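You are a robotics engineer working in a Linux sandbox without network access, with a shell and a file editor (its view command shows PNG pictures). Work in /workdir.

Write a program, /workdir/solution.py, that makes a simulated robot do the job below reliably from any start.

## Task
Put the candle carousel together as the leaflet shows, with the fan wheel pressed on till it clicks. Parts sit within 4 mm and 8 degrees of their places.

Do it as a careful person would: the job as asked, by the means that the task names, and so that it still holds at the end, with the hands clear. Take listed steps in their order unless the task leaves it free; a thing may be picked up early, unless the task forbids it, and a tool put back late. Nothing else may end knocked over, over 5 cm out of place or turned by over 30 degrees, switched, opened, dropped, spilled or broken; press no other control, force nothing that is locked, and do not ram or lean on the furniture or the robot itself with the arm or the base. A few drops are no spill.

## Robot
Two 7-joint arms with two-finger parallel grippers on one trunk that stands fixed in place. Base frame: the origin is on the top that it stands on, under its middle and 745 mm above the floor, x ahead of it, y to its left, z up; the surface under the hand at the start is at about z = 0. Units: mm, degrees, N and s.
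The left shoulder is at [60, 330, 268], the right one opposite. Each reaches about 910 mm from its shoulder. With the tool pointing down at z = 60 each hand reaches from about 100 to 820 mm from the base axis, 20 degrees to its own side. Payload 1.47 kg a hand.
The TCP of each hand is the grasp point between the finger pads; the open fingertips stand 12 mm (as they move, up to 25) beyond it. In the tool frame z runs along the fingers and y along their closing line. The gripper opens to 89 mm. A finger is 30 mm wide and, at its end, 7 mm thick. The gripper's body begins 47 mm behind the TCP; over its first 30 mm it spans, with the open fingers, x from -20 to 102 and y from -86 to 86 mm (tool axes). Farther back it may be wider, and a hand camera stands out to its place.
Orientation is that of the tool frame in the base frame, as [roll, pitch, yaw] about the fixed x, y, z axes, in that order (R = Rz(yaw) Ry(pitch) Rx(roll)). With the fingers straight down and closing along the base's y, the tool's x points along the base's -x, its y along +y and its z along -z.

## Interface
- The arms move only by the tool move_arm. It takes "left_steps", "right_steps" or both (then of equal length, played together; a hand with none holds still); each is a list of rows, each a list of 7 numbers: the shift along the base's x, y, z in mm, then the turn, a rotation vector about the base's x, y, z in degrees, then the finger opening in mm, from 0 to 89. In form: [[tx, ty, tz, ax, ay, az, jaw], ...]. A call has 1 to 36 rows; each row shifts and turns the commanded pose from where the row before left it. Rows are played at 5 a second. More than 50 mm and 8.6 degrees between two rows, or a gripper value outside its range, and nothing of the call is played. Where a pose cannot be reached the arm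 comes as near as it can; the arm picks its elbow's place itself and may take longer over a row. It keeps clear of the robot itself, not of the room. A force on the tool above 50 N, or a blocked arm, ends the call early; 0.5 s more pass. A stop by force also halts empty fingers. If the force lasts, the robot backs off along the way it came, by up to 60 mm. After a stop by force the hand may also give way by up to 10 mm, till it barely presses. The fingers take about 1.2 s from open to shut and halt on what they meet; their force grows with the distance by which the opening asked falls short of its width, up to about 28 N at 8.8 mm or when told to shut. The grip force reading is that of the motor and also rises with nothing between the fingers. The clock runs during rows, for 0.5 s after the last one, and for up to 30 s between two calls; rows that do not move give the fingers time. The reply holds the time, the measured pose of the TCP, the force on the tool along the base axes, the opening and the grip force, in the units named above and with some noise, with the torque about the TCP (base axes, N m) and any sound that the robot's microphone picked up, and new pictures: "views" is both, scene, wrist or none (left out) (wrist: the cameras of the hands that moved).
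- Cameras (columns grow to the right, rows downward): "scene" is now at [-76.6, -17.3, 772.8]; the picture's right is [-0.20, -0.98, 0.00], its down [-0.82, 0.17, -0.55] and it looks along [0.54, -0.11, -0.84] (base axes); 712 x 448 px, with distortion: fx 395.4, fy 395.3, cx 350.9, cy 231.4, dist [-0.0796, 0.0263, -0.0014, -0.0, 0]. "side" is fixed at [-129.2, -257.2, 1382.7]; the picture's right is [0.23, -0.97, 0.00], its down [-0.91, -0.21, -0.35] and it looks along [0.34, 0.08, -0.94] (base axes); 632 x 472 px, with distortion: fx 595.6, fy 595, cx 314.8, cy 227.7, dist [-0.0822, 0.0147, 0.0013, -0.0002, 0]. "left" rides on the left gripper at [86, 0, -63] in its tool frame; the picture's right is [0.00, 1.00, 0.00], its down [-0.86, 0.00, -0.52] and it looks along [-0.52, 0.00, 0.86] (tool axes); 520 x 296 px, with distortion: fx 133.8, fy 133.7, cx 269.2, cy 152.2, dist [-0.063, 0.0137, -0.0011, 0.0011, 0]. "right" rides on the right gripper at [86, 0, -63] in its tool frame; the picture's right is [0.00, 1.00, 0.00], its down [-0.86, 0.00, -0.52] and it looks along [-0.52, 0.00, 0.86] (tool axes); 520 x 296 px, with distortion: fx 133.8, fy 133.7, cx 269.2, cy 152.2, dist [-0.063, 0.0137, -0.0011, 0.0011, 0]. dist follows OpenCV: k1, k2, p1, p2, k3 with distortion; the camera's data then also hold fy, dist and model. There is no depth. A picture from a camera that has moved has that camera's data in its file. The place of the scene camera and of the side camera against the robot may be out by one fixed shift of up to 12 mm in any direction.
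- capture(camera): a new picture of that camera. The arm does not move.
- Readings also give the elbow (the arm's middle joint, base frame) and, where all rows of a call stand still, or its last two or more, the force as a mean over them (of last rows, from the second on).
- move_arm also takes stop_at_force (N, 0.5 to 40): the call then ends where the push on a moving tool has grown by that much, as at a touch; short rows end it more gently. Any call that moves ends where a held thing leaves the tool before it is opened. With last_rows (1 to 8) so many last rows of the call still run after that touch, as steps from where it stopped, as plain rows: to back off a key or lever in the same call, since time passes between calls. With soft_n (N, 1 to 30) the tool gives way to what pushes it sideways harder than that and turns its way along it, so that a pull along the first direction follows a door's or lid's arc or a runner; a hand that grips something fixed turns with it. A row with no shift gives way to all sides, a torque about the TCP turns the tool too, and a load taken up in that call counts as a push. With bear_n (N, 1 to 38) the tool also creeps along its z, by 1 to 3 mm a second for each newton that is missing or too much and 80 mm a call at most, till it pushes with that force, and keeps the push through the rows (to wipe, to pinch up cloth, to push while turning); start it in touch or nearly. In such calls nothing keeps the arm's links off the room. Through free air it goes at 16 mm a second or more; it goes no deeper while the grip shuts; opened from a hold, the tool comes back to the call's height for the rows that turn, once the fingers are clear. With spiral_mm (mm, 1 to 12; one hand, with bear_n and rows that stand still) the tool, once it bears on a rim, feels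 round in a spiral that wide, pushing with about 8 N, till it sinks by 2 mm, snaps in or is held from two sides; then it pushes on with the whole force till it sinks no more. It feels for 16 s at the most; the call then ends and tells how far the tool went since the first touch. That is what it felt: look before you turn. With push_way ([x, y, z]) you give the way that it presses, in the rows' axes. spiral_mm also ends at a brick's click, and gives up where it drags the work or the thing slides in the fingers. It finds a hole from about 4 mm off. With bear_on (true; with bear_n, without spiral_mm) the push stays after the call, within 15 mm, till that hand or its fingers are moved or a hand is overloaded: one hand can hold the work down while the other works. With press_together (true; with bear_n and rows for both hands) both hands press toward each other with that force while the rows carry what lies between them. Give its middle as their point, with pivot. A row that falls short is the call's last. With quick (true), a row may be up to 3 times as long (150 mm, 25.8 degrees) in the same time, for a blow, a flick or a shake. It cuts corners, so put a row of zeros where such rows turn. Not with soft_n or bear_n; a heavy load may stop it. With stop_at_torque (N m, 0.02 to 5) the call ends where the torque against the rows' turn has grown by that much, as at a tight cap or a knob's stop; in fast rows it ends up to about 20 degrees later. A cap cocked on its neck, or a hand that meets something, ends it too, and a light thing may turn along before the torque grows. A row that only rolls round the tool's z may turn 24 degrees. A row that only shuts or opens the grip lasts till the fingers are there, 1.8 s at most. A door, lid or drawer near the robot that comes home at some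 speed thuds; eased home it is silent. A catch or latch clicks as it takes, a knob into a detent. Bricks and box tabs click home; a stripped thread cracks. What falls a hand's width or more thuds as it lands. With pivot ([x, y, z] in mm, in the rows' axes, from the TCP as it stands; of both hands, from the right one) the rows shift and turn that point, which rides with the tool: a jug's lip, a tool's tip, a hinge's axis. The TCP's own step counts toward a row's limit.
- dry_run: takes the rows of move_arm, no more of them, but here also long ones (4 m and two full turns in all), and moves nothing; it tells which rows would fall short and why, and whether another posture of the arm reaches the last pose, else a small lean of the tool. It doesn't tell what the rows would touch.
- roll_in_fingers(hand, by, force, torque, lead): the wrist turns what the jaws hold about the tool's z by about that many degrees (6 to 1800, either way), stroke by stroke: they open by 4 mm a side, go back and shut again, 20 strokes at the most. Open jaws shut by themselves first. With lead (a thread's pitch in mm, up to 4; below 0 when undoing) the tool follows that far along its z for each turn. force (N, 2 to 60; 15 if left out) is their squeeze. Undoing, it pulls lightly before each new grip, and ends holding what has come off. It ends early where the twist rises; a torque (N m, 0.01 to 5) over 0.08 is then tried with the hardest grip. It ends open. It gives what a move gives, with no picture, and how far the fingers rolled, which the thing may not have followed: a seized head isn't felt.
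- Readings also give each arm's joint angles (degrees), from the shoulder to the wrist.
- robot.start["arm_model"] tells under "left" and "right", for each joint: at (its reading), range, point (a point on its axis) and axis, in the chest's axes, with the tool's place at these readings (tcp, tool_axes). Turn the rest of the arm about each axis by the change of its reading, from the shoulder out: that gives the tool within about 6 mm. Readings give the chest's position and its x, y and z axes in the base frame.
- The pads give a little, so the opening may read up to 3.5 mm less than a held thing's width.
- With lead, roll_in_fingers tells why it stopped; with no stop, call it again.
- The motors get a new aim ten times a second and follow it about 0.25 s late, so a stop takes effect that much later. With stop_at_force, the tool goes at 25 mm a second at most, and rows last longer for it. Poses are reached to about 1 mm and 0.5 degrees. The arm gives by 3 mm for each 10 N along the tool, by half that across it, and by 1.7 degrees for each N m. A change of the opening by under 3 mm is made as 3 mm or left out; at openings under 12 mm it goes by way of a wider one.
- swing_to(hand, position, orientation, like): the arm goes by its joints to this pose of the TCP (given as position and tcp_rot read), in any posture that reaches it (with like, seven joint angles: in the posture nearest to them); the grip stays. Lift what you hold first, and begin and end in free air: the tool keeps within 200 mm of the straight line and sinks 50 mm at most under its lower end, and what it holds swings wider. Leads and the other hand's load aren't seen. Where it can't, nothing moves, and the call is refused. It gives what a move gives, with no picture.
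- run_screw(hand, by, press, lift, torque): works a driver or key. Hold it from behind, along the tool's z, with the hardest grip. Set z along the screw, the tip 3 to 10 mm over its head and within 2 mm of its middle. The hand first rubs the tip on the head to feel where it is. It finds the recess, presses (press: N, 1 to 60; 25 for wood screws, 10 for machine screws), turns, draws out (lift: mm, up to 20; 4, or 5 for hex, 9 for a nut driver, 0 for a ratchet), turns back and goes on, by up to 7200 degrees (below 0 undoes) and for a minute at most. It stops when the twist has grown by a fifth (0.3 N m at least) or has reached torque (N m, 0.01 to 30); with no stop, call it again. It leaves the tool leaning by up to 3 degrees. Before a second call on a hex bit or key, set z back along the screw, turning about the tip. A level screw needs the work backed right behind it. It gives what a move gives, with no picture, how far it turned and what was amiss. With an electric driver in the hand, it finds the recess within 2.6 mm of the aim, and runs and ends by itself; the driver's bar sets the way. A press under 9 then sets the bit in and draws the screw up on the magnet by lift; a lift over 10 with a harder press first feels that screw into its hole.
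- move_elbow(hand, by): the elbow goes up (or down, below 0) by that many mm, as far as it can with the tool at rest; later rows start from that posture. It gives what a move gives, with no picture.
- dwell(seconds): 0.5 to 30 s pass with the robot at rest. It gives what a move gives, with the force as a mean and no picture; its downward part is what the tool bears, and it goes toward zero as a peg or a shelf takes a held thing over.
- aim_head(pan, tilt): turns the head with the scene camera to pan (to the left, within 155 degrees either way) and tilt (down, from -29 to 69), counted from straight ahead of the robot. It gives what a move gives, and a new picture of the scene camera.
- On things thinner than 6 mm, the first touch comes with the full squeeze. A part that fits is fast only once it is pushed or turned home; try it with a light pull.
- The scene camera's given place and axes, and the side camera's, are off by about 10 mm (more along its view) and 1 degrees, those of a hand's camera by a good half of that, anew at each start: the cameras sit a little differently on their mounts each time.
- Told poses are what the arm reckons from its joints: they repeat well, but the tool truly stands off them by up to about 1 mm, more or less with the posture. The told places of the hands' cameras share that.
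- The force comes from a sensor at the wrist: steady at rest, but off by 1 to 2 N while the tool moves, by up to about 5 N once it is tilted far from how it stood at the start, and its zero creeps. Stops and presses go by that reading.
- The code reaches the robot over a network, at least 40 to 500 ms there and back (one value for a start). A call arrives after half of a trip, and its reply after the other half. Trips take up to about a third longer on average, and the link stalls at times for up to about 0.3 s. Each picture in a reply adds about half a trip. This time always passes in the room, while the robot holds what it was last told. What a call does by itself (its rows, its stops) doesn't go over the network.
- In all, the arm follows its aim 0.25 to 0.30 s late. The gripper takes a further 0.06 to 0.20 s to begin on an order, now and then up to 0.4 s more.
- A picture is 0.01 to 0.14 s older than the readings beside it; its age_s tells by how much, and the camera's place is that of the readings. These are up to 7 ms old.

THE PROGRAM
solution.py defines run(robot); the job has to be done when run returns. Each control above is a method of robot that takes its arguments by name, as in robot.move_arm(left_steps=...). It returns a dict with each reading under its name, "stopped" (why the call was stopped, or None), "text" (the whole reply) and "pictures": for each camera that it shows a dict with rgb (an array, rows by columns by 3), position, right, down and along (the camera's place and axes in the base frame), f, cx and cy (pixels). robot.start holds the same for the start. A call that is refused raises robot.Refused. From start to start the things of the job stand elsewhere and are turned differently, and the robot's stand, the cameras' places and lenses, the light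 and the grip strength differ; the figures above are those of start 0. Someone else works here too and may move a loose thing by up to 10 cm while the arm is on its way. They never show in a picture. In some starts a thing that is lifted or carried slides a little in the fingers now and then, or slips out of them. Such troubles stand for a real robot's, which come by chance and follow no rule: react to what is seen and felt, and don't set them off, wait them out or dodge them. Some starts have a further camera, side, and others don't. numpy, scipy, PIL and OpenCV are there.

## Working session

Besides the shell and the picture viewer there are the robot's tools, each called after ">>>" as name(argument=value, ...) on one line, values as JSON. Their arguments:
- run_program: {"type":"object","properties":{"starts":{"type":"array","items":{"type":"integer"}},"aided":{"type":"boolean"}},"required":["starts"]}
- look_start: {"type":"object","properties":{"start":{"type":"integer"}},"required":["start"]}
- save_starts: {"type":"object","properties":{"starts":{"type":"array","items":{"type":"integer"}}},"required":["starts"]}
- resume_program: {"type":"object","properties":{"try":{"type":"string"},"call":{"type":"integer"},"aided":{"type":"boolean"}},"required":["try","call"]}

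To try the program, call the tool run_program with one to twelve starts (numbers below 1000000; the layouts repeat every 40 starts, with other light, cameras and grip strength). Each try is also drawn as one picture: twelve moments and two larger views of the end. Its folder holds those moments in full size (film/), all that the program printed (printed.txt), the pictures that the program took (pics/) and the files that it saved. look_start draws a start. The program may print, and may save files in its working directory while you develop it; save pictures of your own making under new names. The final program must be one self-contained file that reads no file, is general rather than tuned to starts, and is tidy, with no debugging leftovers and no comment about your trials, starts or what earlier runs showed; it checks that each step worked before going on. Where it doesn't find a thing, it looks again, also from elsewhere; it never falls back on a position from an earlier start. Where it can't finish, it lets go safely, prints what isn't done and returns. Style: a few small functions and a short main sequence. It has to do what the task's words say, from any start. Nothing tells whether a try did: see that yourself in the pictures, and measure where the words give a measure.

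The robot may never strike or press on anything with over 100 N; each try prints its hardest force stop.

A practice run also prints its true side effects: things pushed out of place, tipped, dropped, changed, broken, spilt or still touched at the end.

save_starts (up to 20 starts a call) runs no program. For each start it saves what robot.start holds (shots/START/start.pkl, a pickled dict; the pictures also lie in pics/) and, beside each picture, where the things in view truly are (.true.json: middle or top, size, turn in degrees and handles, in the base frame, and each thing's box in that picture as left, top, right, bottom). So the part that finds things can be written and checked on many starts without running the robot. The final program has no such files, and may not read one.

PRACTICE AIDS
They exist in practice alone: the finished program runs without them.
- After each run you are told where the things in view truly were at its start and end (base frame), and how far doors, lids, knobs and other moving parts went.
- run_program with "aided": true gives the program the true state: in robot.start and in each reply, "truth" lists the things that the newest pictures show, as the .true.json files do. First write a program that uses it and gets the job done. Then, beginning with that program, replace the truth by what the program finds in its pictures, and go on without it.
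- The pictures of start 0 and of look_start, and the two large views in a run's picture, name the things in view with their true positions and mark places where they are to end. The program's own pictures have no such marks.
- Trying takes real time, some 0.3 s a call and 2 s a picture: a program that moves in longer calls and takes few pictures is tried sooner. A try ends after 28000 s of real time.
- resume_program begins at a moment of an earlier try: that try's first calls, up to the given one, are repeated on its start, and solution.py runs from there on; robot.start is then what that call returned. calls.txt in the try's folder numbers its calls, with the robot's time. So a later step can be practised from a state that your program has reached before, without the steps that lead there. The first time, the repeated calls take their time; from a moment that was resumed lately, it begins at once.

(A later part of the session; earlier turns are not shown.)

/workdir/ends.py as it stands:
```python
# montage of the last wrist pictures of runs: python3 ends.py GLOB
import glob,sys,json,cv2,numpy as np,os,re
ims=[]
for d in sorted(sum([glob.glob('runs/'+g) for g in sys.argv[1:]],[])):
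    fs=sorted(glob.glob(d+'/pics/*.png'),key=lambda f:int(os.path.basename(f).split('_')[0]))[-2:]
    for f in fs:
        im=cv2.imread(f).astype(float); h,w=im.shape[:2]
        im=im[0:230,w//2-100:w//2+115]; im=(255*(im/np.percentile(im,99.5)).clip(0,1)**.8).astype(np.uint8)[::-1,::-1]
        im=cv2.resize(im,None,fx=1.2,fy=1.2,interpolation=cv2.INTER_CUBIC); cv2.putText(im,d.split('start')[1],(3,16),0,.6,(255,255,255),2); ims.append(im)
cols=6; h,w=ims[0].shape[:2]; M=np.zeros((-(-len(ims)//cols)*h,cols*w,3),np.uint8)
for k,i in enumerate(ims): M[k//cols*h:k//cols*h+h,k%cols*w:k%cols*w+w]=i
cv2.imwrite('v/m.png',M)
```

View /workdir/v/m.png

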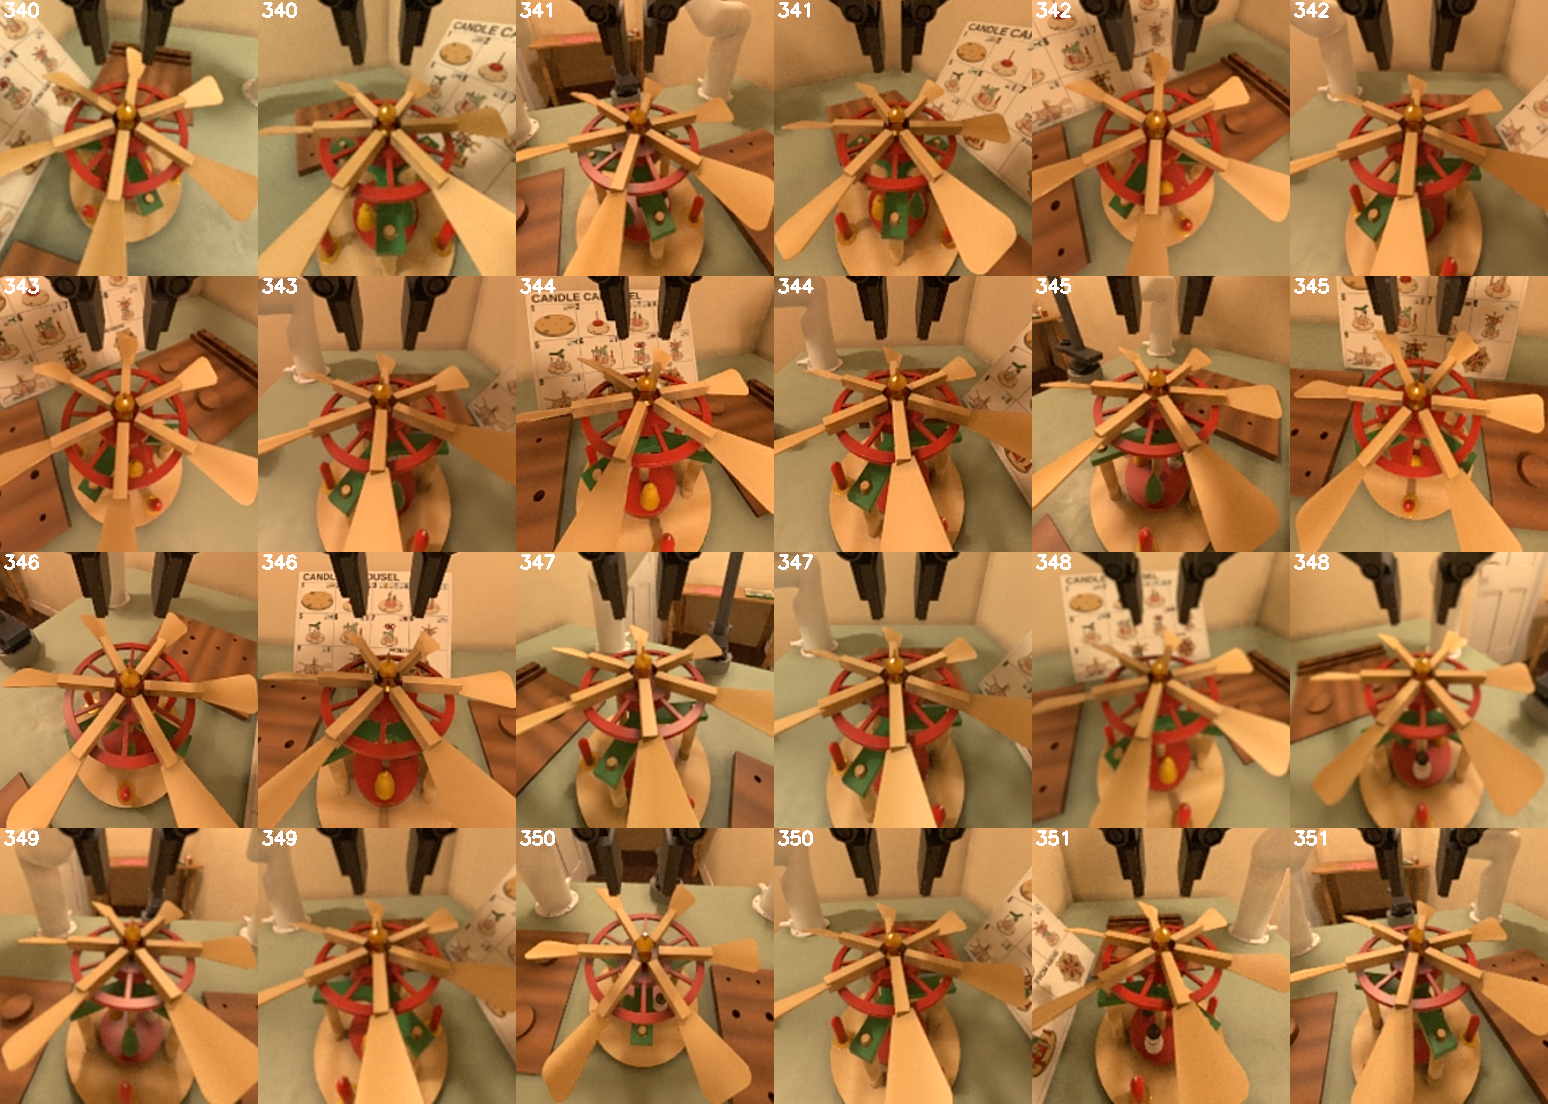

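>>> run_program(starts=[352,353,354,356,357,359,360,361,362,363,364,365])

```text
start 352: the program ran to its end; ended at 2159 s after 1084 calls; force stops 0; side effects: none; picture: runs/066_start352/film.png
truly, at the start (base frame, mm): carousel base middle [345.0, -60.0, 9.0], turned -90.0 degrees; red turntable middle [461.0, 116.0, 87.0], turned -94.0 degrees; wooden fir middle [208.0, 173.0, 10.0], turned 91.0 degrees; wooden snowman middle [311.0, 372.0, 28.0], turned -149.0 degrees; wooden bell middle [223.0, 245.0, 25.0], turned -15.0 degrees; turned post middle [497.0, 209.0, 71.0], turned -94.0 degrees; red candle middle [358.0, 98.0, 41.0], turned -94.0 degrees; turned post middle [471.0, 266.0, 71.0], turned -94.0 degrees; red candle middle [362.0, 158.0, 41.0], turned -94.0 degrees; turned post middle [432.0, 213.0, 71.0], turned -94.0 degrees; red candle middle [366.0, 218.0, 41.0], turned -94.0 degrees; green crown piece middle [347.0, -253.0, 31.0], turned -30.0 degrees; fan vane middle [205.0, -451.0, 9.0], turned -103.0 degrees; fan vane middle [366.0, -528.0, 9.0], turned -98.0 degrees; fan vane middle [388.0, -402.0, 29.0], turned 90.0 degrees; fan vane middle [250.0, -484.0, 11.0], turned 112.0 degrees
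truly, at the end (base frame, mm): carousel base middle [345.0, -60.0, 9.0], turned -90.0 degrees; red turntable middle [345.0, -60.0, 84.0], turned -81.0 degrees; wooden fir middle [365.0, -84.0, 56.0], turned -81.0 degrees; wooden snowman middle [357.0, -32.0, 53.0], turned -104.0 degrees; wooden bell middle [315.0, -65.0, 49.0], turned -123.0 degrees; turned post middle [313.0, -116.0, 68.0], turned -146.0 degrees; red candle middle [387.0, 12.0, 41.0], turned -100.0 degrees; turned post middle [313.0, -5.0, 68.0], turned -2.0 degrees; red candle middle [386.0, -132.0, 41.0], turned -95.0 degrees; turned post middle [409.0, -60.0, 68.0], turned -152.0 degrees; red candle middle [262.0, -60.0, 41.0], turned 132.0 degrees; green crown piece middle [339.0, -48.0, 123.0], turned 30.0 degrees; fan vane middle [286.0, -27.0, 181.0], turned 151.0 degrees; fan vane middle [404.0, -93.0, 181.0], turned -29.0 degrees; fan vane middle [287.0, -95.0, 181.0], turned -150.0 degrees; fan vane middle [345.0, 8.0, 181.0], turned 91.0 degrees
Trouble: the other hand cannot take the finial
Trouble: the fingers missed the finial: they stood at 0 mm
Trouble: the fingers missed the finial: they stood at 0 mm
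Trouble: there is no room to grip the finial
Trouble: the fingers missed the finial: they stood at 0 mm
The carousel is complete.

start 353: the program ran to its end; ended at 1660 s after 866 calls; force stops 0; side effects: none; picture: runs/066_start353/film.png
truly, at the start (base frame, mm): carousel base middle [334.0, -113.0, 9.0], turned -93.0 degrees; red turntable middle [420.0, 80.0, 87.0], turned -90.0 degrees; wooden fir middle [150.0, -89.0, 31.0], turned 24.0 degrees; wooden snowman middle [491.0, 255.0, 28.0], turned -91.0 degrees; wooden bell middle [239.0, 292.0, 25.0], turned 123.0 degrees; turned post middle [450.0, 175.0, 71.0], turned -90.0 degrees; red candle middle [318.0, 55.0, 41.0], turned -90.0 degrees; turned post middle [420.0, 230.0, 71.0], turned -90.0 degrees; red candle middle [318.0, 115.0, 41.0], turned -90.0 degrees; turned post middle [385.0, 175.0, 71.0], turned -90.0 degrees; red candle middle [318.0, 175.0, 41.0], turned -90.0 degrees; green crown piece middle [261.0, -301.0, 31.0], turned -29.0 degrees; fan vane middle [284.0, -563.0, 9.0], turned -33.0 degrees; fan vane middle [253.0, -414.0, 19.0], turned 10.0 degrees; fan vane middle [582.0, -479.0, 9.0], turned -26.0 degrees; fan vane middle [462.0, -148.0, 11.0], turned 79.0 degrees
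truly, at the end (base frame, mm): carousel base middle [334.0, -113.0, 9.0], turned -93.0 degrees; red turntable middle [334.0, -113.0, 84.0], turned -92.0 degrees; wooden fir middle [348.0, -140.0, 56.0], turned 13.0 degrees; wooden snowman middle [350.0, -87.0, 53.0], turned -91.0 degrees; wooden bell middle [303.0, -112.0, 49.0], turned -37.0 degrees; turned post middle [299.0, -167.0, 68.0], turned -145.0 degrees; red candle middle [371.0, -188.0, 41.0], turned -91.0 degrees; turned post middle [305.0, -56.0, 68.0], turned 15.0 degrees; red candle middle [379.0, -43.0, 41.0], turned -102.0 degrees; turned post middle [397.0, -117.0, 68.0], turned -153.0 degrees; red candle middle [251.0, -108.0, 41.0], turned 136.0 degrees; green crown piece middle [348.0, -114.0, 123.0], turned -93.0 degrees; fan vane middle [277.0, -76.0, 181.0], turned 147.0 degrees; fan vane middle [391.0, -150.0, 181.0], turned -33.0 degrees; fan vane middle [338.0, -45.0, 181.0], turned 87.0 degrees; fan vane middle [274.0, -144.0, 181.0], turned -153.0 degrees
Trouble: no free way for the left hand
Trouble: the vane is upside down
Trouble: the other hand cannot take the vane
The carousel is complete.

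start 354: the program ran to its end; ended at 1476 s after 776 calls; force stops 0; side effects: none; picture: runs/066_start354/film.png
truly, at the start (base frame, mm): carousel base middle [331.0, -55.0, 9.0], turned -92.0 degrees; red turntable middle [420.0, 130.0, 87.0], turned -90.0 degrees; wooden fir middle [522.0, 220.0, 31.0], turned 0.0 degrees; wooden snowman middle [204.0, 145.0, 28.0], turned -118.0 degrees; wooden bell middle [332.0, 370.0, 25.0], turned -51.0 degrees; turned post middle [450.0, 225.0, 71.0], turned -90.0 degrees; red candle middle [318.0, 105.0, 41.0], turned -90.0 degrees; turned post middle [420.0, 280.0, 71.0], turned -90.0 degrees; red candle middle [318.0, 165.0, 41.0], turned -90.0 degrees; turned post middle [385.0, 225.0, 71.0], turned -90.0 degrees; red candle middle [318.0, 225.0, 41.0], turned -90.0 degrees; green crown piece middle [257.0, -242.0, 31.0], turned -29.0 degrees; fan vane middle [181.0, -487.0, 11.0], turned 102.0 degrees; fan vane middle [257.0, -391.0, 29.0], turned 91.0 degrees; fan vane middle [345.0, -528.0, 9.0], turned -114.0 degrees; fan vane middle [345.0, -389.0, 29.0], turned 91.0 degrees
truly, at the end (base frame, mm): carousel base middle [331.0, -55.0, 9.0], turned -92.0 degrees; red turntable middle [332.0, -55.0, 84.0], turned -90.0 degrees; wooden fir middle [347.0, -81.0, 56.0], turned -113.0 degrees; wooden snowman middle [347.0, -28.0, 53.0], turned 66.0 degrees; wooden bell middle [301.0, -55.0, 49.0], turned 134.0 degrees; turned post middle [298.0, -109.0, 68.0], turned -136.0 degrees; red candle middle [376.0, 16.0, 41.0], turned -102.0 degrees; turned post middle [301.0, 2.0, 68.0], turned -37.0 degrees; red candle middle [371.0, -128.0, 41.0], turned -89.0 degrees; turned post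 middle [395.0, -57.0, 68.0], turned -148.0 degrees; red candle middle [248.0, -52.0, 41.0], turned 141.0 degrees; green crown piece middle [325.0, -42.0, 123.0], turned 28.0 degrees; fan vane middle [334.0, 13.0, 181.0], turned 88.0 degrees; fan vane middle [274.0, -19.0, 181.0], turned 148.0 degrees; fan vane middle [389.0, -90.0, 181.0], turned -32.0 degrees; fan vane middle [272.0, -87.0, 181.0], turned -152.0 degrees
The carousel is complete.

start 356: the program ran to its end; ended at 1662 s after 862 calls; force stops 0; side effects: none; picture: runs/066_start356/film.png
truly, at the start (base frame, mm): carousel base middle [367.0, -66.0, 9.0], turned -92.0 degrees; red turntable middle [176.0, 111.0, 80.0], turned 69.0 degrees; wooden fir middle [512.0, 11.0, 31.0], turned -77.0 degrees; wooden snowman middle [503.0, 347.0, 28.0], turned 107.0 degrees; wooden bell middle [349.0, 327.0, 25.0], turned -125.0 degrees; turned post middle [481.0, 234.0, 71.0], turned -88.0 degrees; red candle middle [354.0, 109.0, 41.0], turned -88.0 degrees; turned post middle [449.0, 288.0, 71.0], turned -88.0 degrees; red candle middle [351.0, 169.0, 41.0], turned -88.0 degrees; turned post middle [416.0, 232.0, 71.0], turned -88.0 degrees; red candle middle [349.0, 229.0, 41.0], turned -88.0 degrees; green crown piece middle [347.0, -253.0, 31.0], turned -30.0 degrees; fan vane middle [300.0, -402.0, 29.0], turned 90.0 degrees; fan vane middle [344.0, -402.0, 29.0], turned 90.0 degrees; fan vane middle [334.0, -524.0, 9.0], turned -143.0 degrees; fan vane middle [616.0, -381.0, 9.0], turned -47.0 degrees
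truly, at the end (base frame, mm): carousel base middle [368.0, -66.0, 9.0], turned -92.0 degrees; red turntable middle [368.0, -65.0, 84.0], turned 31.0 degrees; wooden fir middle [384.0, -92.0, 56.0], turned -16.0 degrees; wooden snowman middle [383.0, -39.0, 53.0], turned 119.0 degrees; wooden bell middle [337.0, -66.0, 49.0], turned 7.0 degrees; turned post middle [334.0, -120.0, 68.0], turned -138.0 degrees; red candle middle [406.0, -139.0, 41.0], turned -95.0 degrees; turned post middle [338.0, -9.0, 68.0], turned -31.0 degrees; red candle middle [412.0, 5.0, 41.0], turned -108.0 degrees; turned post middle [432.0, -68.0, 68.0], turned -156.0 degrees; red candle middle [285.0, -62.0, 41.0], turned 144.0 degrees; green crown piece middle [361.0, -53.0, 123.0], turned 28.0 degrees; fan vane middle [366.0, -133.0, 181.0], turned -91.0 degrees; fan vane middle [309.0, -98.0, 181.0], turned -151.0 degrees; fan vane middle [426.0, -100.0, 181.0], turned -31.0 degrees; fan vane middle [310.0, -30.0, 181.0], turned 149.0 degrees
Trouble: the vane slipped out
The carousel is complete.

start 357: the program ran to its end; ended at 5190 s after 2578 calls; force stops 0; side effects: none; picture: runs/066_start357/film.png
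truly, at the start (base frame, mm): carousel base middle [314.0, -67.0, 9.0], turned -90.0 degrees; red turntable middle [326.0, 400.0, 80.0], turned 10.0 degrees; wooden fir middle [553.0, 254.0, 31.0], turned 160.0 degrees; wooden snowman middle [206.0, 121.0, 28.0], turned -172.0 degrees; wooden bell middle [487.0, 357.0, 25.0], turned -20.0 degrees; turned post middle [500.0, 225.0, 71.0], turned -90.0 degrees; red candle middle [368.0, 105.0, 41.0], turned -90.0 degrees; turned post middle [470.0, 280.0, 71.0], turned -90.0 degrees; red candle middle [368.0, 165.0, 41.0], turned -90.0 degrees; turned post middle [435.0, 225.0, 71.0], turned -90.0 degrees; red candle middle [368.0, 225.0, 41.0], turned -90.0 degrees; green crown piece middle [347.0, -253.0, 31.0], turned -30.0 degrees; fan vane middle [257.0, -502.0, 9.0], turned 152.0 degrees; fan vane middle [344.0, -402.0, 29.0], turned 90.0 degrees; fan vane middle [388.0, -402.0, 29.0], turned 90.0 degrees; fan vane middle [191.0, -398.0, 9.0], turned 138.0 degrees
truly, at the end (base frame, mm): carousel base middle [314.0, -67.0, 9.0], turned -90.0 degrees; red turntable middle [314.0, -67.0, 84.0], turned -91.0 degrees; wooden fir middle [329.0, -94.0, 56.0], turned 104.0 degrees; wooden snowman middle [330.0, -41.0, 53.0], turned -172.0 degrees; wooden bell middle [284.0, -67.0, 49.0], turned 175.0 degrees; turned post middle [282.0, -12.0, 68.0], turned 102.0 degrees; red candle middle [357.0, 4.0, 41.0], turned -108.0 degrees; turned post middle [282.0, -123.0, 68.0], turned 122.0 degrees; red candle middle [355.0, -140.0, 41.0], turned -98.0 degrees; turned post middle [378.0, -67.0, 68.0], turned -146.0 degrees; red candle middle [231.0, -67.0, 41.0], turned 145.0 degrees; green crown piece middle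 [308.0, -55.0, 123.0], turned 30.0 degrees; fan vane middle [255.0, -33.0, 181.0], turned 150.0 degrees; fan vane middle [256.0, -101.0, 181.0], turned -150.0 degrees; fan vane middle [315.0, -135.0, 181.0], turned -90.0 degrees; fan vane middle [535.0, 88.0, 12.0], turned -90.0 degrees
Trouble: the post slipped out
Trouble: the vane is not where it was
Trouble: the vane slipped out
Trouble: no vane is to be seen
Trouble: there is no room to grip the vane
Trouble: there is no room to grip the vane
Trouble: there is no room to grip the vane
Trouble: no vane is to be seen
Trouble: there is no room to grip the vane
Trouble: no vane is to be seen
Trouble: no vane is to be seen
Trouble: no vane is to be seen
Trouble: there is no room to grip the vane
Trouble: there is no room to grip the vane
Trouble: there is no room to grip the vane
Trouble: there is no room to grip the vane
Trouble: no vane is to be seen
Trouble: there is no room to grip the vane
Trouble: there is no room to grip the vane
Trouble: no vane is to be seen
Trouble: there is no room to grip the vane
Trouble: no vane is to be seen
Trouble: no vane is to be seen
Trouble: there is no room to grip the vane
Not done: vane, finial

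start 359: the program ran to its end; ended at 1817 s after 858 calls; force stops 0; side effects: none; picture: runs/066_start359/film.png
truly, at the start (base frame, mm): carousel base middle [346.0, -61.0, 9.0], turned -96.0 degrees; red turntable middle [470.0, 130.0, 87.0], turned -90.0 degrees; wooden fir middle [248.0, 323.0, 31.0], turned 102.0 degrees; wooden snowman middle [443.0, 370.0, 28.0], turned 33.0 degrees; wooden bell middle [298.0, 358.0, 25.0], turned -177.0 degrees; turned post middle [500.0, 225.0, 71.0], turned -90.0 degrees; red candle middle [368.0, 105.0, 41.0], turned -90.0 degrees; turned post middle [470.0, 280.0, 71.0], turned -90.0 degrees; red candle middle [368.0, 165.0, 41.0], turned -90.0 degrees; turned post middle [435.0, 225.0, 71.0], turned -90.0 degrees; red candle middle [368.0, 225.0, 41.0], turned -90.0 degrees; green crown piece middle [347.0, -253.0, 31.0], turned -30.0 degrees; fan vane middle [213.0, -399.0, 9.0], turned -108.0 degrees; fan vane middle [344.0, -402.0, 29.0], turned 90.0 degrees; fan vane middle [396.0, -506.0, 9.0], turned -177.0 degrees; fan vane middle [432.0, -402.0, 29.0], turned 90.0 degrees
truly, at the end (base frame, mm): carousel base middle [346.0, -61.0, 9.0], turned -96.0 degrees; red turntable middle [346.0, -61.0, 84.0], turned -96.0 degrees; wooden fir middle [359.0, -89.0, 56.0], turned 29.0 degrees; wooden snowman middle [364.0, -36.0, 53.0], turned 58.0 degrees; wooden bell middle [315.0, -58.0, 49.0], turned -43.0 degrees; turned post middle [308.0, -113.0, 68.0], turned -143.0 degrees; red candle middle [394.0, 7.0, 41.0], turned -96.0 degrees; turned post middle [320.0, -2.0, 68.0], turned -25.0 degrees; red candle middle [380.0, -137.0, 41.0], turned -91.0 degrees; turned post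 middle [410.0, -67.0, 68.0], turned -149.0 degrees; red candle middle [263.0, -52.0, 41.0], turned 130.0 degrees; green crown piece middle [340.0, -48.0, 123.0], turned 24.0 degrees; fan vane middle [291.0, -21.0, 181.0], turned 144.0 degrees; fan vane middle [284.0, -88.0, 181.0], turned -156.0 degrees; fan vane middle [353.0, 7.0, 181.0], turned 84.0 degrees; fan vane middle [339.0, -128.0, 181.0], turned -96.0 degrees
Trouble: the bell is not where it was
The carousel is complete.

start 360: the program ran to its end; ended at 1787 s after 869 calls; force stops 0; side effects: none; picture: runs/066_start360/film.png
truly, at the start (base frame, mm): carousel base middle [324.0, -54.0, 9.0], turned -88.0 degrees; red turntable middle [470.0, 130.0, 87.0], turned -90.0 degrees; wooden fir middle [259.0, 93.0, 31.0], turned -85.0 degrees; wooden snowman middle [365.0, 319.0, 28.0], turned -110.0 degrees; wooden bell middle [254.0, 138.0, 25.0], turned -90.0 degrees; turned post middle [500.0, 225.0, 71.0], turned -90.0 degrees; red candle middle [368.0, 105.0, 41.0], turned -90.0 degrees; turned post middle [470.0, 280.0, 71.0], turned -90.0 degrees; red candle middle [368.0, 165.0, 41.0], turned -90.0 degrees; turned post middle [435.0, 225.0, 71.0], turned -90.0 degrees; red candle middle [368.0, 225.0, 41.0], turned -90.0 degrees; green crown piece middle [340.0, -242.0, 31.0], turned -29.0 degrees; fan vane middle [397.0, -528.0, 9.0], turned -81.0 degrees; fan vane middle [340.0, -391.0, 29.0], turned 91.0 degrees; fan vane middle [384.0, -390.0, 29.0], turned 91.0 degrees; fan vane middle [607.0, -436.0, 9.0], turned -36.0 degrees
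truly, at the end (base frame, mm): carousel base middle [324.0, -53.0, 9.0], turned -88.0 degrees; red turntable middle [324.0, -54.0, 84.0], turned -87.0 degrees; wooden fir middle [341.0, -80.0, 56.0], turned -87.0 degrees; wooden snowman middle [338.0, -26.0, 53.0], turned -142.0 degrees; wooden bell middle [293.0, -55.0, 49.0], turned 132.0 degrees; turned post middle [293.0, -110.0, 68.0], turned -147.0 degrees; red candle middle [363.0, 20.0, 41.0], turned -99.0 degrees; turned post middle [290.0, 1.0, 68.0], turned -37.0 degrees; red candle middle [368.0, -124.0, 41.0], turned -88.0 degrees; turned post middle [388.0, -51.0, 68.0], turned -151.0 degrees; red candle middle [240.0, -56.0, 41.0], turned 139.0 degrees; green crown piece middle [316.0, -41.0, 123.0], turned 32.0 degrees; fan vane middle [384.0, -85.0, 181.0], turned -27.0 degrees; fan vane middle [266.0, -90.0, 181.0], turned -148.0 degrees; fan vane middle [327.0, -121.0, 181.0], turned -88.0 degrees; fan vane middle [321.0, 14.0, 181.0], turned 93.0 degrees
The carousel is complete.

start 361: the program ran to its end; ended at 1898 s after 886 calls; force stops 0; side effects: none; picture: runs/066_start361/film.png
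truly, at the start (base frame, mm): carousel base middle [270.0, -97.0, 9.0], turned -88.0 degrees; red turntable middle [558.0, 190.0, 80.0], turned -94.0 degrees; wooden fir middle [156.0, 83.0, 10.0], turned 99.0 degrees; wooden snowman middle [463.0, -26.0, 28.0], turned -64.0 degrees; wooden bell middle [302.0, 292.0, 25.0], turned -58.0 degrees; turned post middle [450.0, 175.0, 71.0], turned -90.0 degrees; red candle middle [318.0, 55.0, 41.0], turned -90.0 degrees; turned post middle [420.0, 230.0, 71.0], turned -90.0 degrees; red candle middle [318.0, 115.0, 41.0], turned -90.0 degrees; turned post middle [385.0, 175.0, 71.0], turned -90.0 degrees; red candle middle [318.0, 175.0, 41.0], turned -90.0 degrees; green crown piece middle [297.0, -303.0, 31.0], turned -30.0 degrees; fan vane middle [175.0, -493.0, 9.0], turned -85.0 degrees; fan vane middle [294.0, -452.0, 29.0], turned 90.0 degrees; fan vane middle [338.0, -452.0, 29.0], turned 90.0 degrees; fan vane middle [582.0, -486.0, 9.0], turned 6.0 degrees
truly, at the end (base frame, mm): carousel base middle [270.0, -97.0, 9.0], turned -88.0 degrees; red turntable middle [270.0, -97.0, 84.0], turned 151.0 degrees; wooden fir middle [286.0, -123.0, 56.0], turned -102.0 degrees; wooden snowman middle [285.0, -70.0, 53.0], turned -116.0 degrees; wooden bell middle [239.0, -98.0, 49.0], turned 130.0 degrees; turned post middle [240.0, -154.0, 68.0], turned -120.0 degrees; red candle middle [314.0, -167.0, 41.0], turned -93.0 degrees; turned post middle [236.0, -43.0, 68.0], turned 129.0 degrees; red candle middle [308.0, -23.0, 41.0], turned -96.0 degrees; turned post middle [334.0, -95.0, 68.0], turned -165.0 degrees; red candle middle [187.0, -100.0, 41.0], turned 158.0 degrees; green crown piece middle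 [263.0, -86.0, 123.0], turned 32.0 degrees; fan vane middle [268.0, -29.0, 181.0], turned 92.0 degrees; fan vane middle [212.0, -133.0, 181.0], turned -148.0 degrees; fan vane middle [272.0, -165.0, 181.0], turned -88.0 degrees; fan vane middle [328.0, -61.0, 181.0], turned 32.0 degrees
Trouble: the vane is not where it was
The carousel is complete.

start 362: the program ran to its end; ended at 1778 s after 855 calls; force stops 0; side effects: none; picture: runs/066_start362/film.png
truly, at the start (base frame, mm): carousel base middle [326.0, -56.0, 9.0], turned -95.0 degrees; red turntable middle [392.0, 127.0, 87.0], turned -92.0 degrees; wooden fir middle [278.0, 379.0, 11.0], turned 31.0 degrees; wooden snowman middle [494.0, -10.0, 28.0], turned -105.0 degrees; wooden bell middle [467.0, 347.0, 25.0], turned 13.0 degrees; turned post middle [425.0, 221.0, 71.0], turned -92.0 degrees; red candle middle [289.0, 105.0, 41.0], turned -92.0 degrees; turned post middle [396.0, 277.0, 71.0], turned -92.0 degrees; red candle middle [291.0, 165.0, 41.0], turned -92.0 degrees; turned post middle [360.0, 223.0, 71.0], turned -92.0 degrees; red candle middle [293.0, 225.0, 41.0], turned -92.0 degrees; green crown piece middle [347.0, -253.0, 31.0], turned -30.0 degrees; fan vane middle [221.0, -434.0, 11.0], turned -78.0 degrees; fan vane middle [322.0, -525.0, 9.0], turned -133.0 degrees; fan vane middle [441.0, -521.0, 9.0], turned -24.0 degrees; fan vane middle [432.0, -402.0, 29.0], turned 90.0 degrees
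truly, at the end (base frame, mm): carousel base middle [326.0, -56.0, 9.0], turned -95.0 degrees; red turntable middle [326.0, -56.0, 84.0], turned -93.0 degrees; wooden fir middle [340.0, -83.0, 56.0], turned 54.0 degrees; wooden snowman middle [343.0, -30.0, 53.0], turned -156.0 degrees; wooden bell middle [295.0, -54.0, 49.0], turned -150.0 degrees; turned post middle [290.0, -108.0, 68.0], turned -141.0 degrees; red candle middle [374.0, 13.0, 41.0], turned -107.0 degrees; turned post middle [299.0, 2.0, 68.0], turned -30.0 degrees; red candle middle [361.0, -131.0, 41.0], turned -104.0 degrees; turned post middle [390.0, -61.0, 68.0], turned -151.0 degrees; red candle middle [243.0, -48.0, 41.0], turned 143.0 degrees; green crown piece middle [321.0, -43.0, 123.0], turned 25.0 degrees; fan vane middle [332.0, 12.0, 181.0], turned 85.0 degrees; fan vane middle [271.0, -17.0, 181.0], turned 145.0 degrees; fan vane middle [382.0, -94.0, 181.0], turned -35.0 degrees; fan vane middle [265.0, -85.0, 181.0], turned -155.0 degrees
The carousel is complete.

start 363: the program ran to its end; ended at 1761 s after 913 calls; force stops 0; side effects: none; picture: runs/066_start363/film.png
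truly, at the start (base frame, mm): carousel base middle [325.0, -46.0, 9.0], turned -88.0 degrees; red turntable middle [470.0, 130.0, 87.0], turned -90.0 degrees; wooden fir middle [240.0, 108.0, 31.0], turned 169.0 degrees; wooden snowman middle [459.0, 357.0, 28.0], turned -36.0 degrees; wooden bell middle [301.0, 324.0, 25.0], turned 162.0 degrees; turned post middle [500.0, 225.0, 71.0], turned -90.0 degrees; red candle middle [368.0, 105.0, 41.0], turned -90.0 degrees; turned post middle [470.0, 280.0, 71.0], turned -90.0 degrees; red candle middle [368.0, 165.0, 41.0], turned -90.0 degrees; turned post middle [435.0, 225.0, 71.0], turned -90.0 degrees; red candle middle [368.0, 225.0, 41.0], turned -90.0 degrees; green crown piece middle [330.0, -238.0, 31.0], turned -31.0 degrees; fan vane middle [225.0, -376.0, 10.0], turned -174.0 degrees; fan vane middle [354.0, -504.0, 9.0], turned 5.0 degrees; fan vane middle [368.0, -387.0, 29.0], turned 89.0 degrees; fan vane middle [412.0, -388.0, 29.0], turned 89.0 degrees
truly, at the end (base frame, mm): carousel base middle [325.0, -46.0, 9.0], turned -88.0 degrees; red turntable middle [326.0, -46.0, 84.0], turned -90.0 degrees; wooden fir middle [341.0, -73.0, 56.0], turned 123.0 degrees; wooden snowman middle [341.0, -20.0, 53.0], turned -16.0 degrees; wooden bell middle [295.0, -46.0, 49.0], turned -12.0 degrees; turned post middle [295.0, -103.0, 68.0], turned -140.0 degrees; red candle middle [365.0, 27.0, 41.0], turned -102.0 degrees; turned post middle [292.0, 8.0, 68.0], turned -37.0 degrees; red candle middle [369.0, -118.0, 41.0], turned -101.0 degrees; turned post middle [389.0, -45.0, 68.0], turned -150.0 degrees; red candle middle [242.0, -49.0, 41.0], turned 136.0 degrees; green crown piece middle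 [340.0, -46.0, 123.0], turned -88.0 degrees; fan vane middle [385.0, -80.0, 181.0], turned -29.0 degrees; fan vane middle [384.0, -11.0, 181.0], turned 32.0 degrees; fan vane middle [268.0, -81.0, 181.0], turned -149.0 degrees; fan vane middle [327.0, -114.0, 181.0], turned -89.0 degrees
Trouble: the crown slipped out
Trouble: there is no room to grip the vane
Trouble: the vane slipped out
The carousel is complete.

start 364: the program ran to its end; ended at 1846 s after 886 calls; force stops 0; side effects: none; picture: runs/066_start364/film.png
truly, at the start (base frame, mm): carousel base middle [356.0, -69.0, 9.0], turned -178.0 degrees; red turntable middle [470.0, 130.0, 87.0], turned -90.0 degrees; wooden fir middle [555.0, 284.0, 31.0], turned 128.0 degrees; wooden snowman middle [251.0, 173.0, 28.0], turned 91.0 degrees; wooden bell middle [516.0, 43.0, 25.0], turned -8.0 degrees; turned post middle [500.0, 225.0, 71.0], turned -90.0 degrees; red candle middle [368.0, 105.0, 41.0], turned -90.0 degrees; turned post middle [470.0, 280.0, 71.0], turned -90.0 degrees; red candle middle [368.0, 165.0, 41.0], turned -90.0 degrees; turned post middle [435.0, 225.0, 71.0], turned -90.0 degrees; red candle middle [368.0, 225.0, 41.0], turned -90.0 degrees; green crown piece middle [347.0, -253.0, 31.0], turned -30.0 degrees; fan vane middle [251.0, -468.0, 11.0], turned 76.0 degrees; fan vane middle [344.0, -402.0, 29.0], turned 90.0 degrees; fan vane middle [225.0, -246.0, 9.0], turned 79.0 degrees; fan vane middle [377.0, -489.0, 9.0], turned 174.0 degrees
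truly, at the end (base frame, mm): carousel base middle [356.0, -69.0, 9.0], turned -178.0 degrees; red turntable middle [356.0, -69.0, 84.0], turned -59.0 degrees; wooden fir middle [383.0, -84.0, 56.0], turned 139.0 degrees; wooden snowman middle [356.0, -38.0, 53.0], turned -10.0 degrees; wooden bell middle [330.0, -85.0, 49.0], turned -31.0 degrees; turned post middle [410.0, -35.0, 68.0], turned -43.0 degrees; red candle middle [353.0, 14.0, 41.0], turned -66.0 degrees; turned post middle [299.0, -39.0, 68.0], turned 121.0 degrees; red candle middle [429.0, -108.0, 41.0], turned -63.0 degrees; turned post middle [358.0, -133.0, 68.0], turned -158.0 degrees; red candle middle [286.0, -113.0, 41.0], turned 147.0 degrees; green crown piece middle [343.0, -62.0, 123.0], turned 62.0 degrees; fan vane middle [391.0, -127.0, 181.0], turned -59.0 degrees; fan vane middle [289.0, -70.0, 181.0], turned -178.0 degrees; fan vane middle [323.0, -128.0, 181.0], turned -119.0 degrees; fan vane middle [389.0, -9.0, 181.0], turned 61.0 degrees
Trouble: the other hand cannot take the vane
The carousel is complete.

start 365: the program ran to its end; ended at 1778 s after 878 calls; force stops 0; side effects: none; picture: runs/066_start365/film.png
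truly, at the start (base frame, mm): carousel base middle [318.0, -107.0, 9.0], turned -93.0 degrees; red turntable middle [189.0, 111.0, 77.0], turned -1.0 degrees; wooden fir middle [352.0, 296.0, 31.0], turned 152.0 degrees; wooden snowman middle [546.0, 249.0, 11.0], turned -58.0 degrees; wooden bell middle [401.0, 282.0, 25.0], turned -44.0 degrees; turned post middle [450.0, 175.0, 71.0], turned -90.0 degrees; red candle middle [318.0, 55.0, 41.0], turned -90.0 degrees; turned post middle [420.0, 230.0, 71.0], turned -90.0 degrees; red candle middle [318.0, 115.0, 41.0], turned -90.0 degrees; turned post middle [385.0, 175.0, 71.0], turned -90.0 degrees; red candle middle [318.0, 175.0, 41.0], turned -90.0 degrees; green crown piece middle [297.0, -303.0, 31.0], turned -30.0 degrees; fan vane middle [250.0, -452.0, 29.0], turned 90.0 degrees; fan vane middle [172.0, -451.0, 9.0], turned 76.0 degrees; fan vane middle [333.0, -474.0, 30.0], turned -74.0 degrees; fan vane middle [228.0, -569.0, 9.0], turned -47.0 degrees
truly, at the end (base frame, mm): carousel base middle [318.0, -107.0, 9.0], turned -93.0 degrees; red turntable middle [318.0, -107.0, 84.0], turned 30.0 degrees; wooden fir middle [333.0, -134.0, 56.0], turned 23.0 degrees; wooden snowman middle [333.0, -81.0, 53.0], turned -15.0 degrees; wooden bell middle [287.0, -107.0, 49.0], turned 64.0 degrees; turned post middle [283.0, -161.0, 68.0], turned -148.0 degrees; red candle middle [363.0, -37.0, 41.0], turned -97.0 degrees; turned post middle [288.0, -50.0, 68.0], turned -33.0 degrees; red candle middle [355.0, -182.0, 41.0], turned -89.0 degrees; turned post middle [381.0, -111.0, 68.0], turned -154.0 degrees; red candle middle [234.0, -103.0, 41.0], turned 126.0 degrees; green crown piece middle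 [312.0, -95.0, 123.0], turned 27.0 degrees; fan vane middle [257.0, -138.0, 181.0], turned -153.0 degrees; fan vane middle [378.0, -77.0, 181.0], turned 27.0 degrees; fan vane middle [261.0, -70.0, 181.0], turned 147.0 degrees; fan vane middle [375.0, -144.0, 181.0], turned -33.0 degrees
The carousel is complete.
```

```bash
cd /workdir; export OMP_NUM_THREADS=1; python3 ends.py '066_*'; ls runs/066_start357 runs/066_start357/film; ls runs/066_start357/pics | wc -l; wc -l src/*
```

```text
runs/066_start357:
calls.txt
film
film.png
pics
printed.txt
solution.py

runs/066_start357/film:
00_0s.png
01_79s.png
02_257s.png
03_493s.png
04_842s.png
05_1277s.png
06_1747s.png
07_2654s.png
08_3101s.png
09_3619s.png
10_4448s.png
11_5190s.png
1508
   132 src/p0_geometry.py
   191 src/p1_shapes.py
   315 src/p2_vision.py
   192 src/p3_arm.py
   226 src/p4_cell.py
   213 src/p5_grips.py
   273 src/p6_look.py
   364 src/p7_work.py
    29 src/x_collect.py
   108 src/x_dev.py
    21 src/x_ins.py
    67 src/x_phys.py
    62 src/x_phys2.py
    35 src/x_self.py
    18 src/x_self2.py
    17 src/x_swing.py
  2263 total
```

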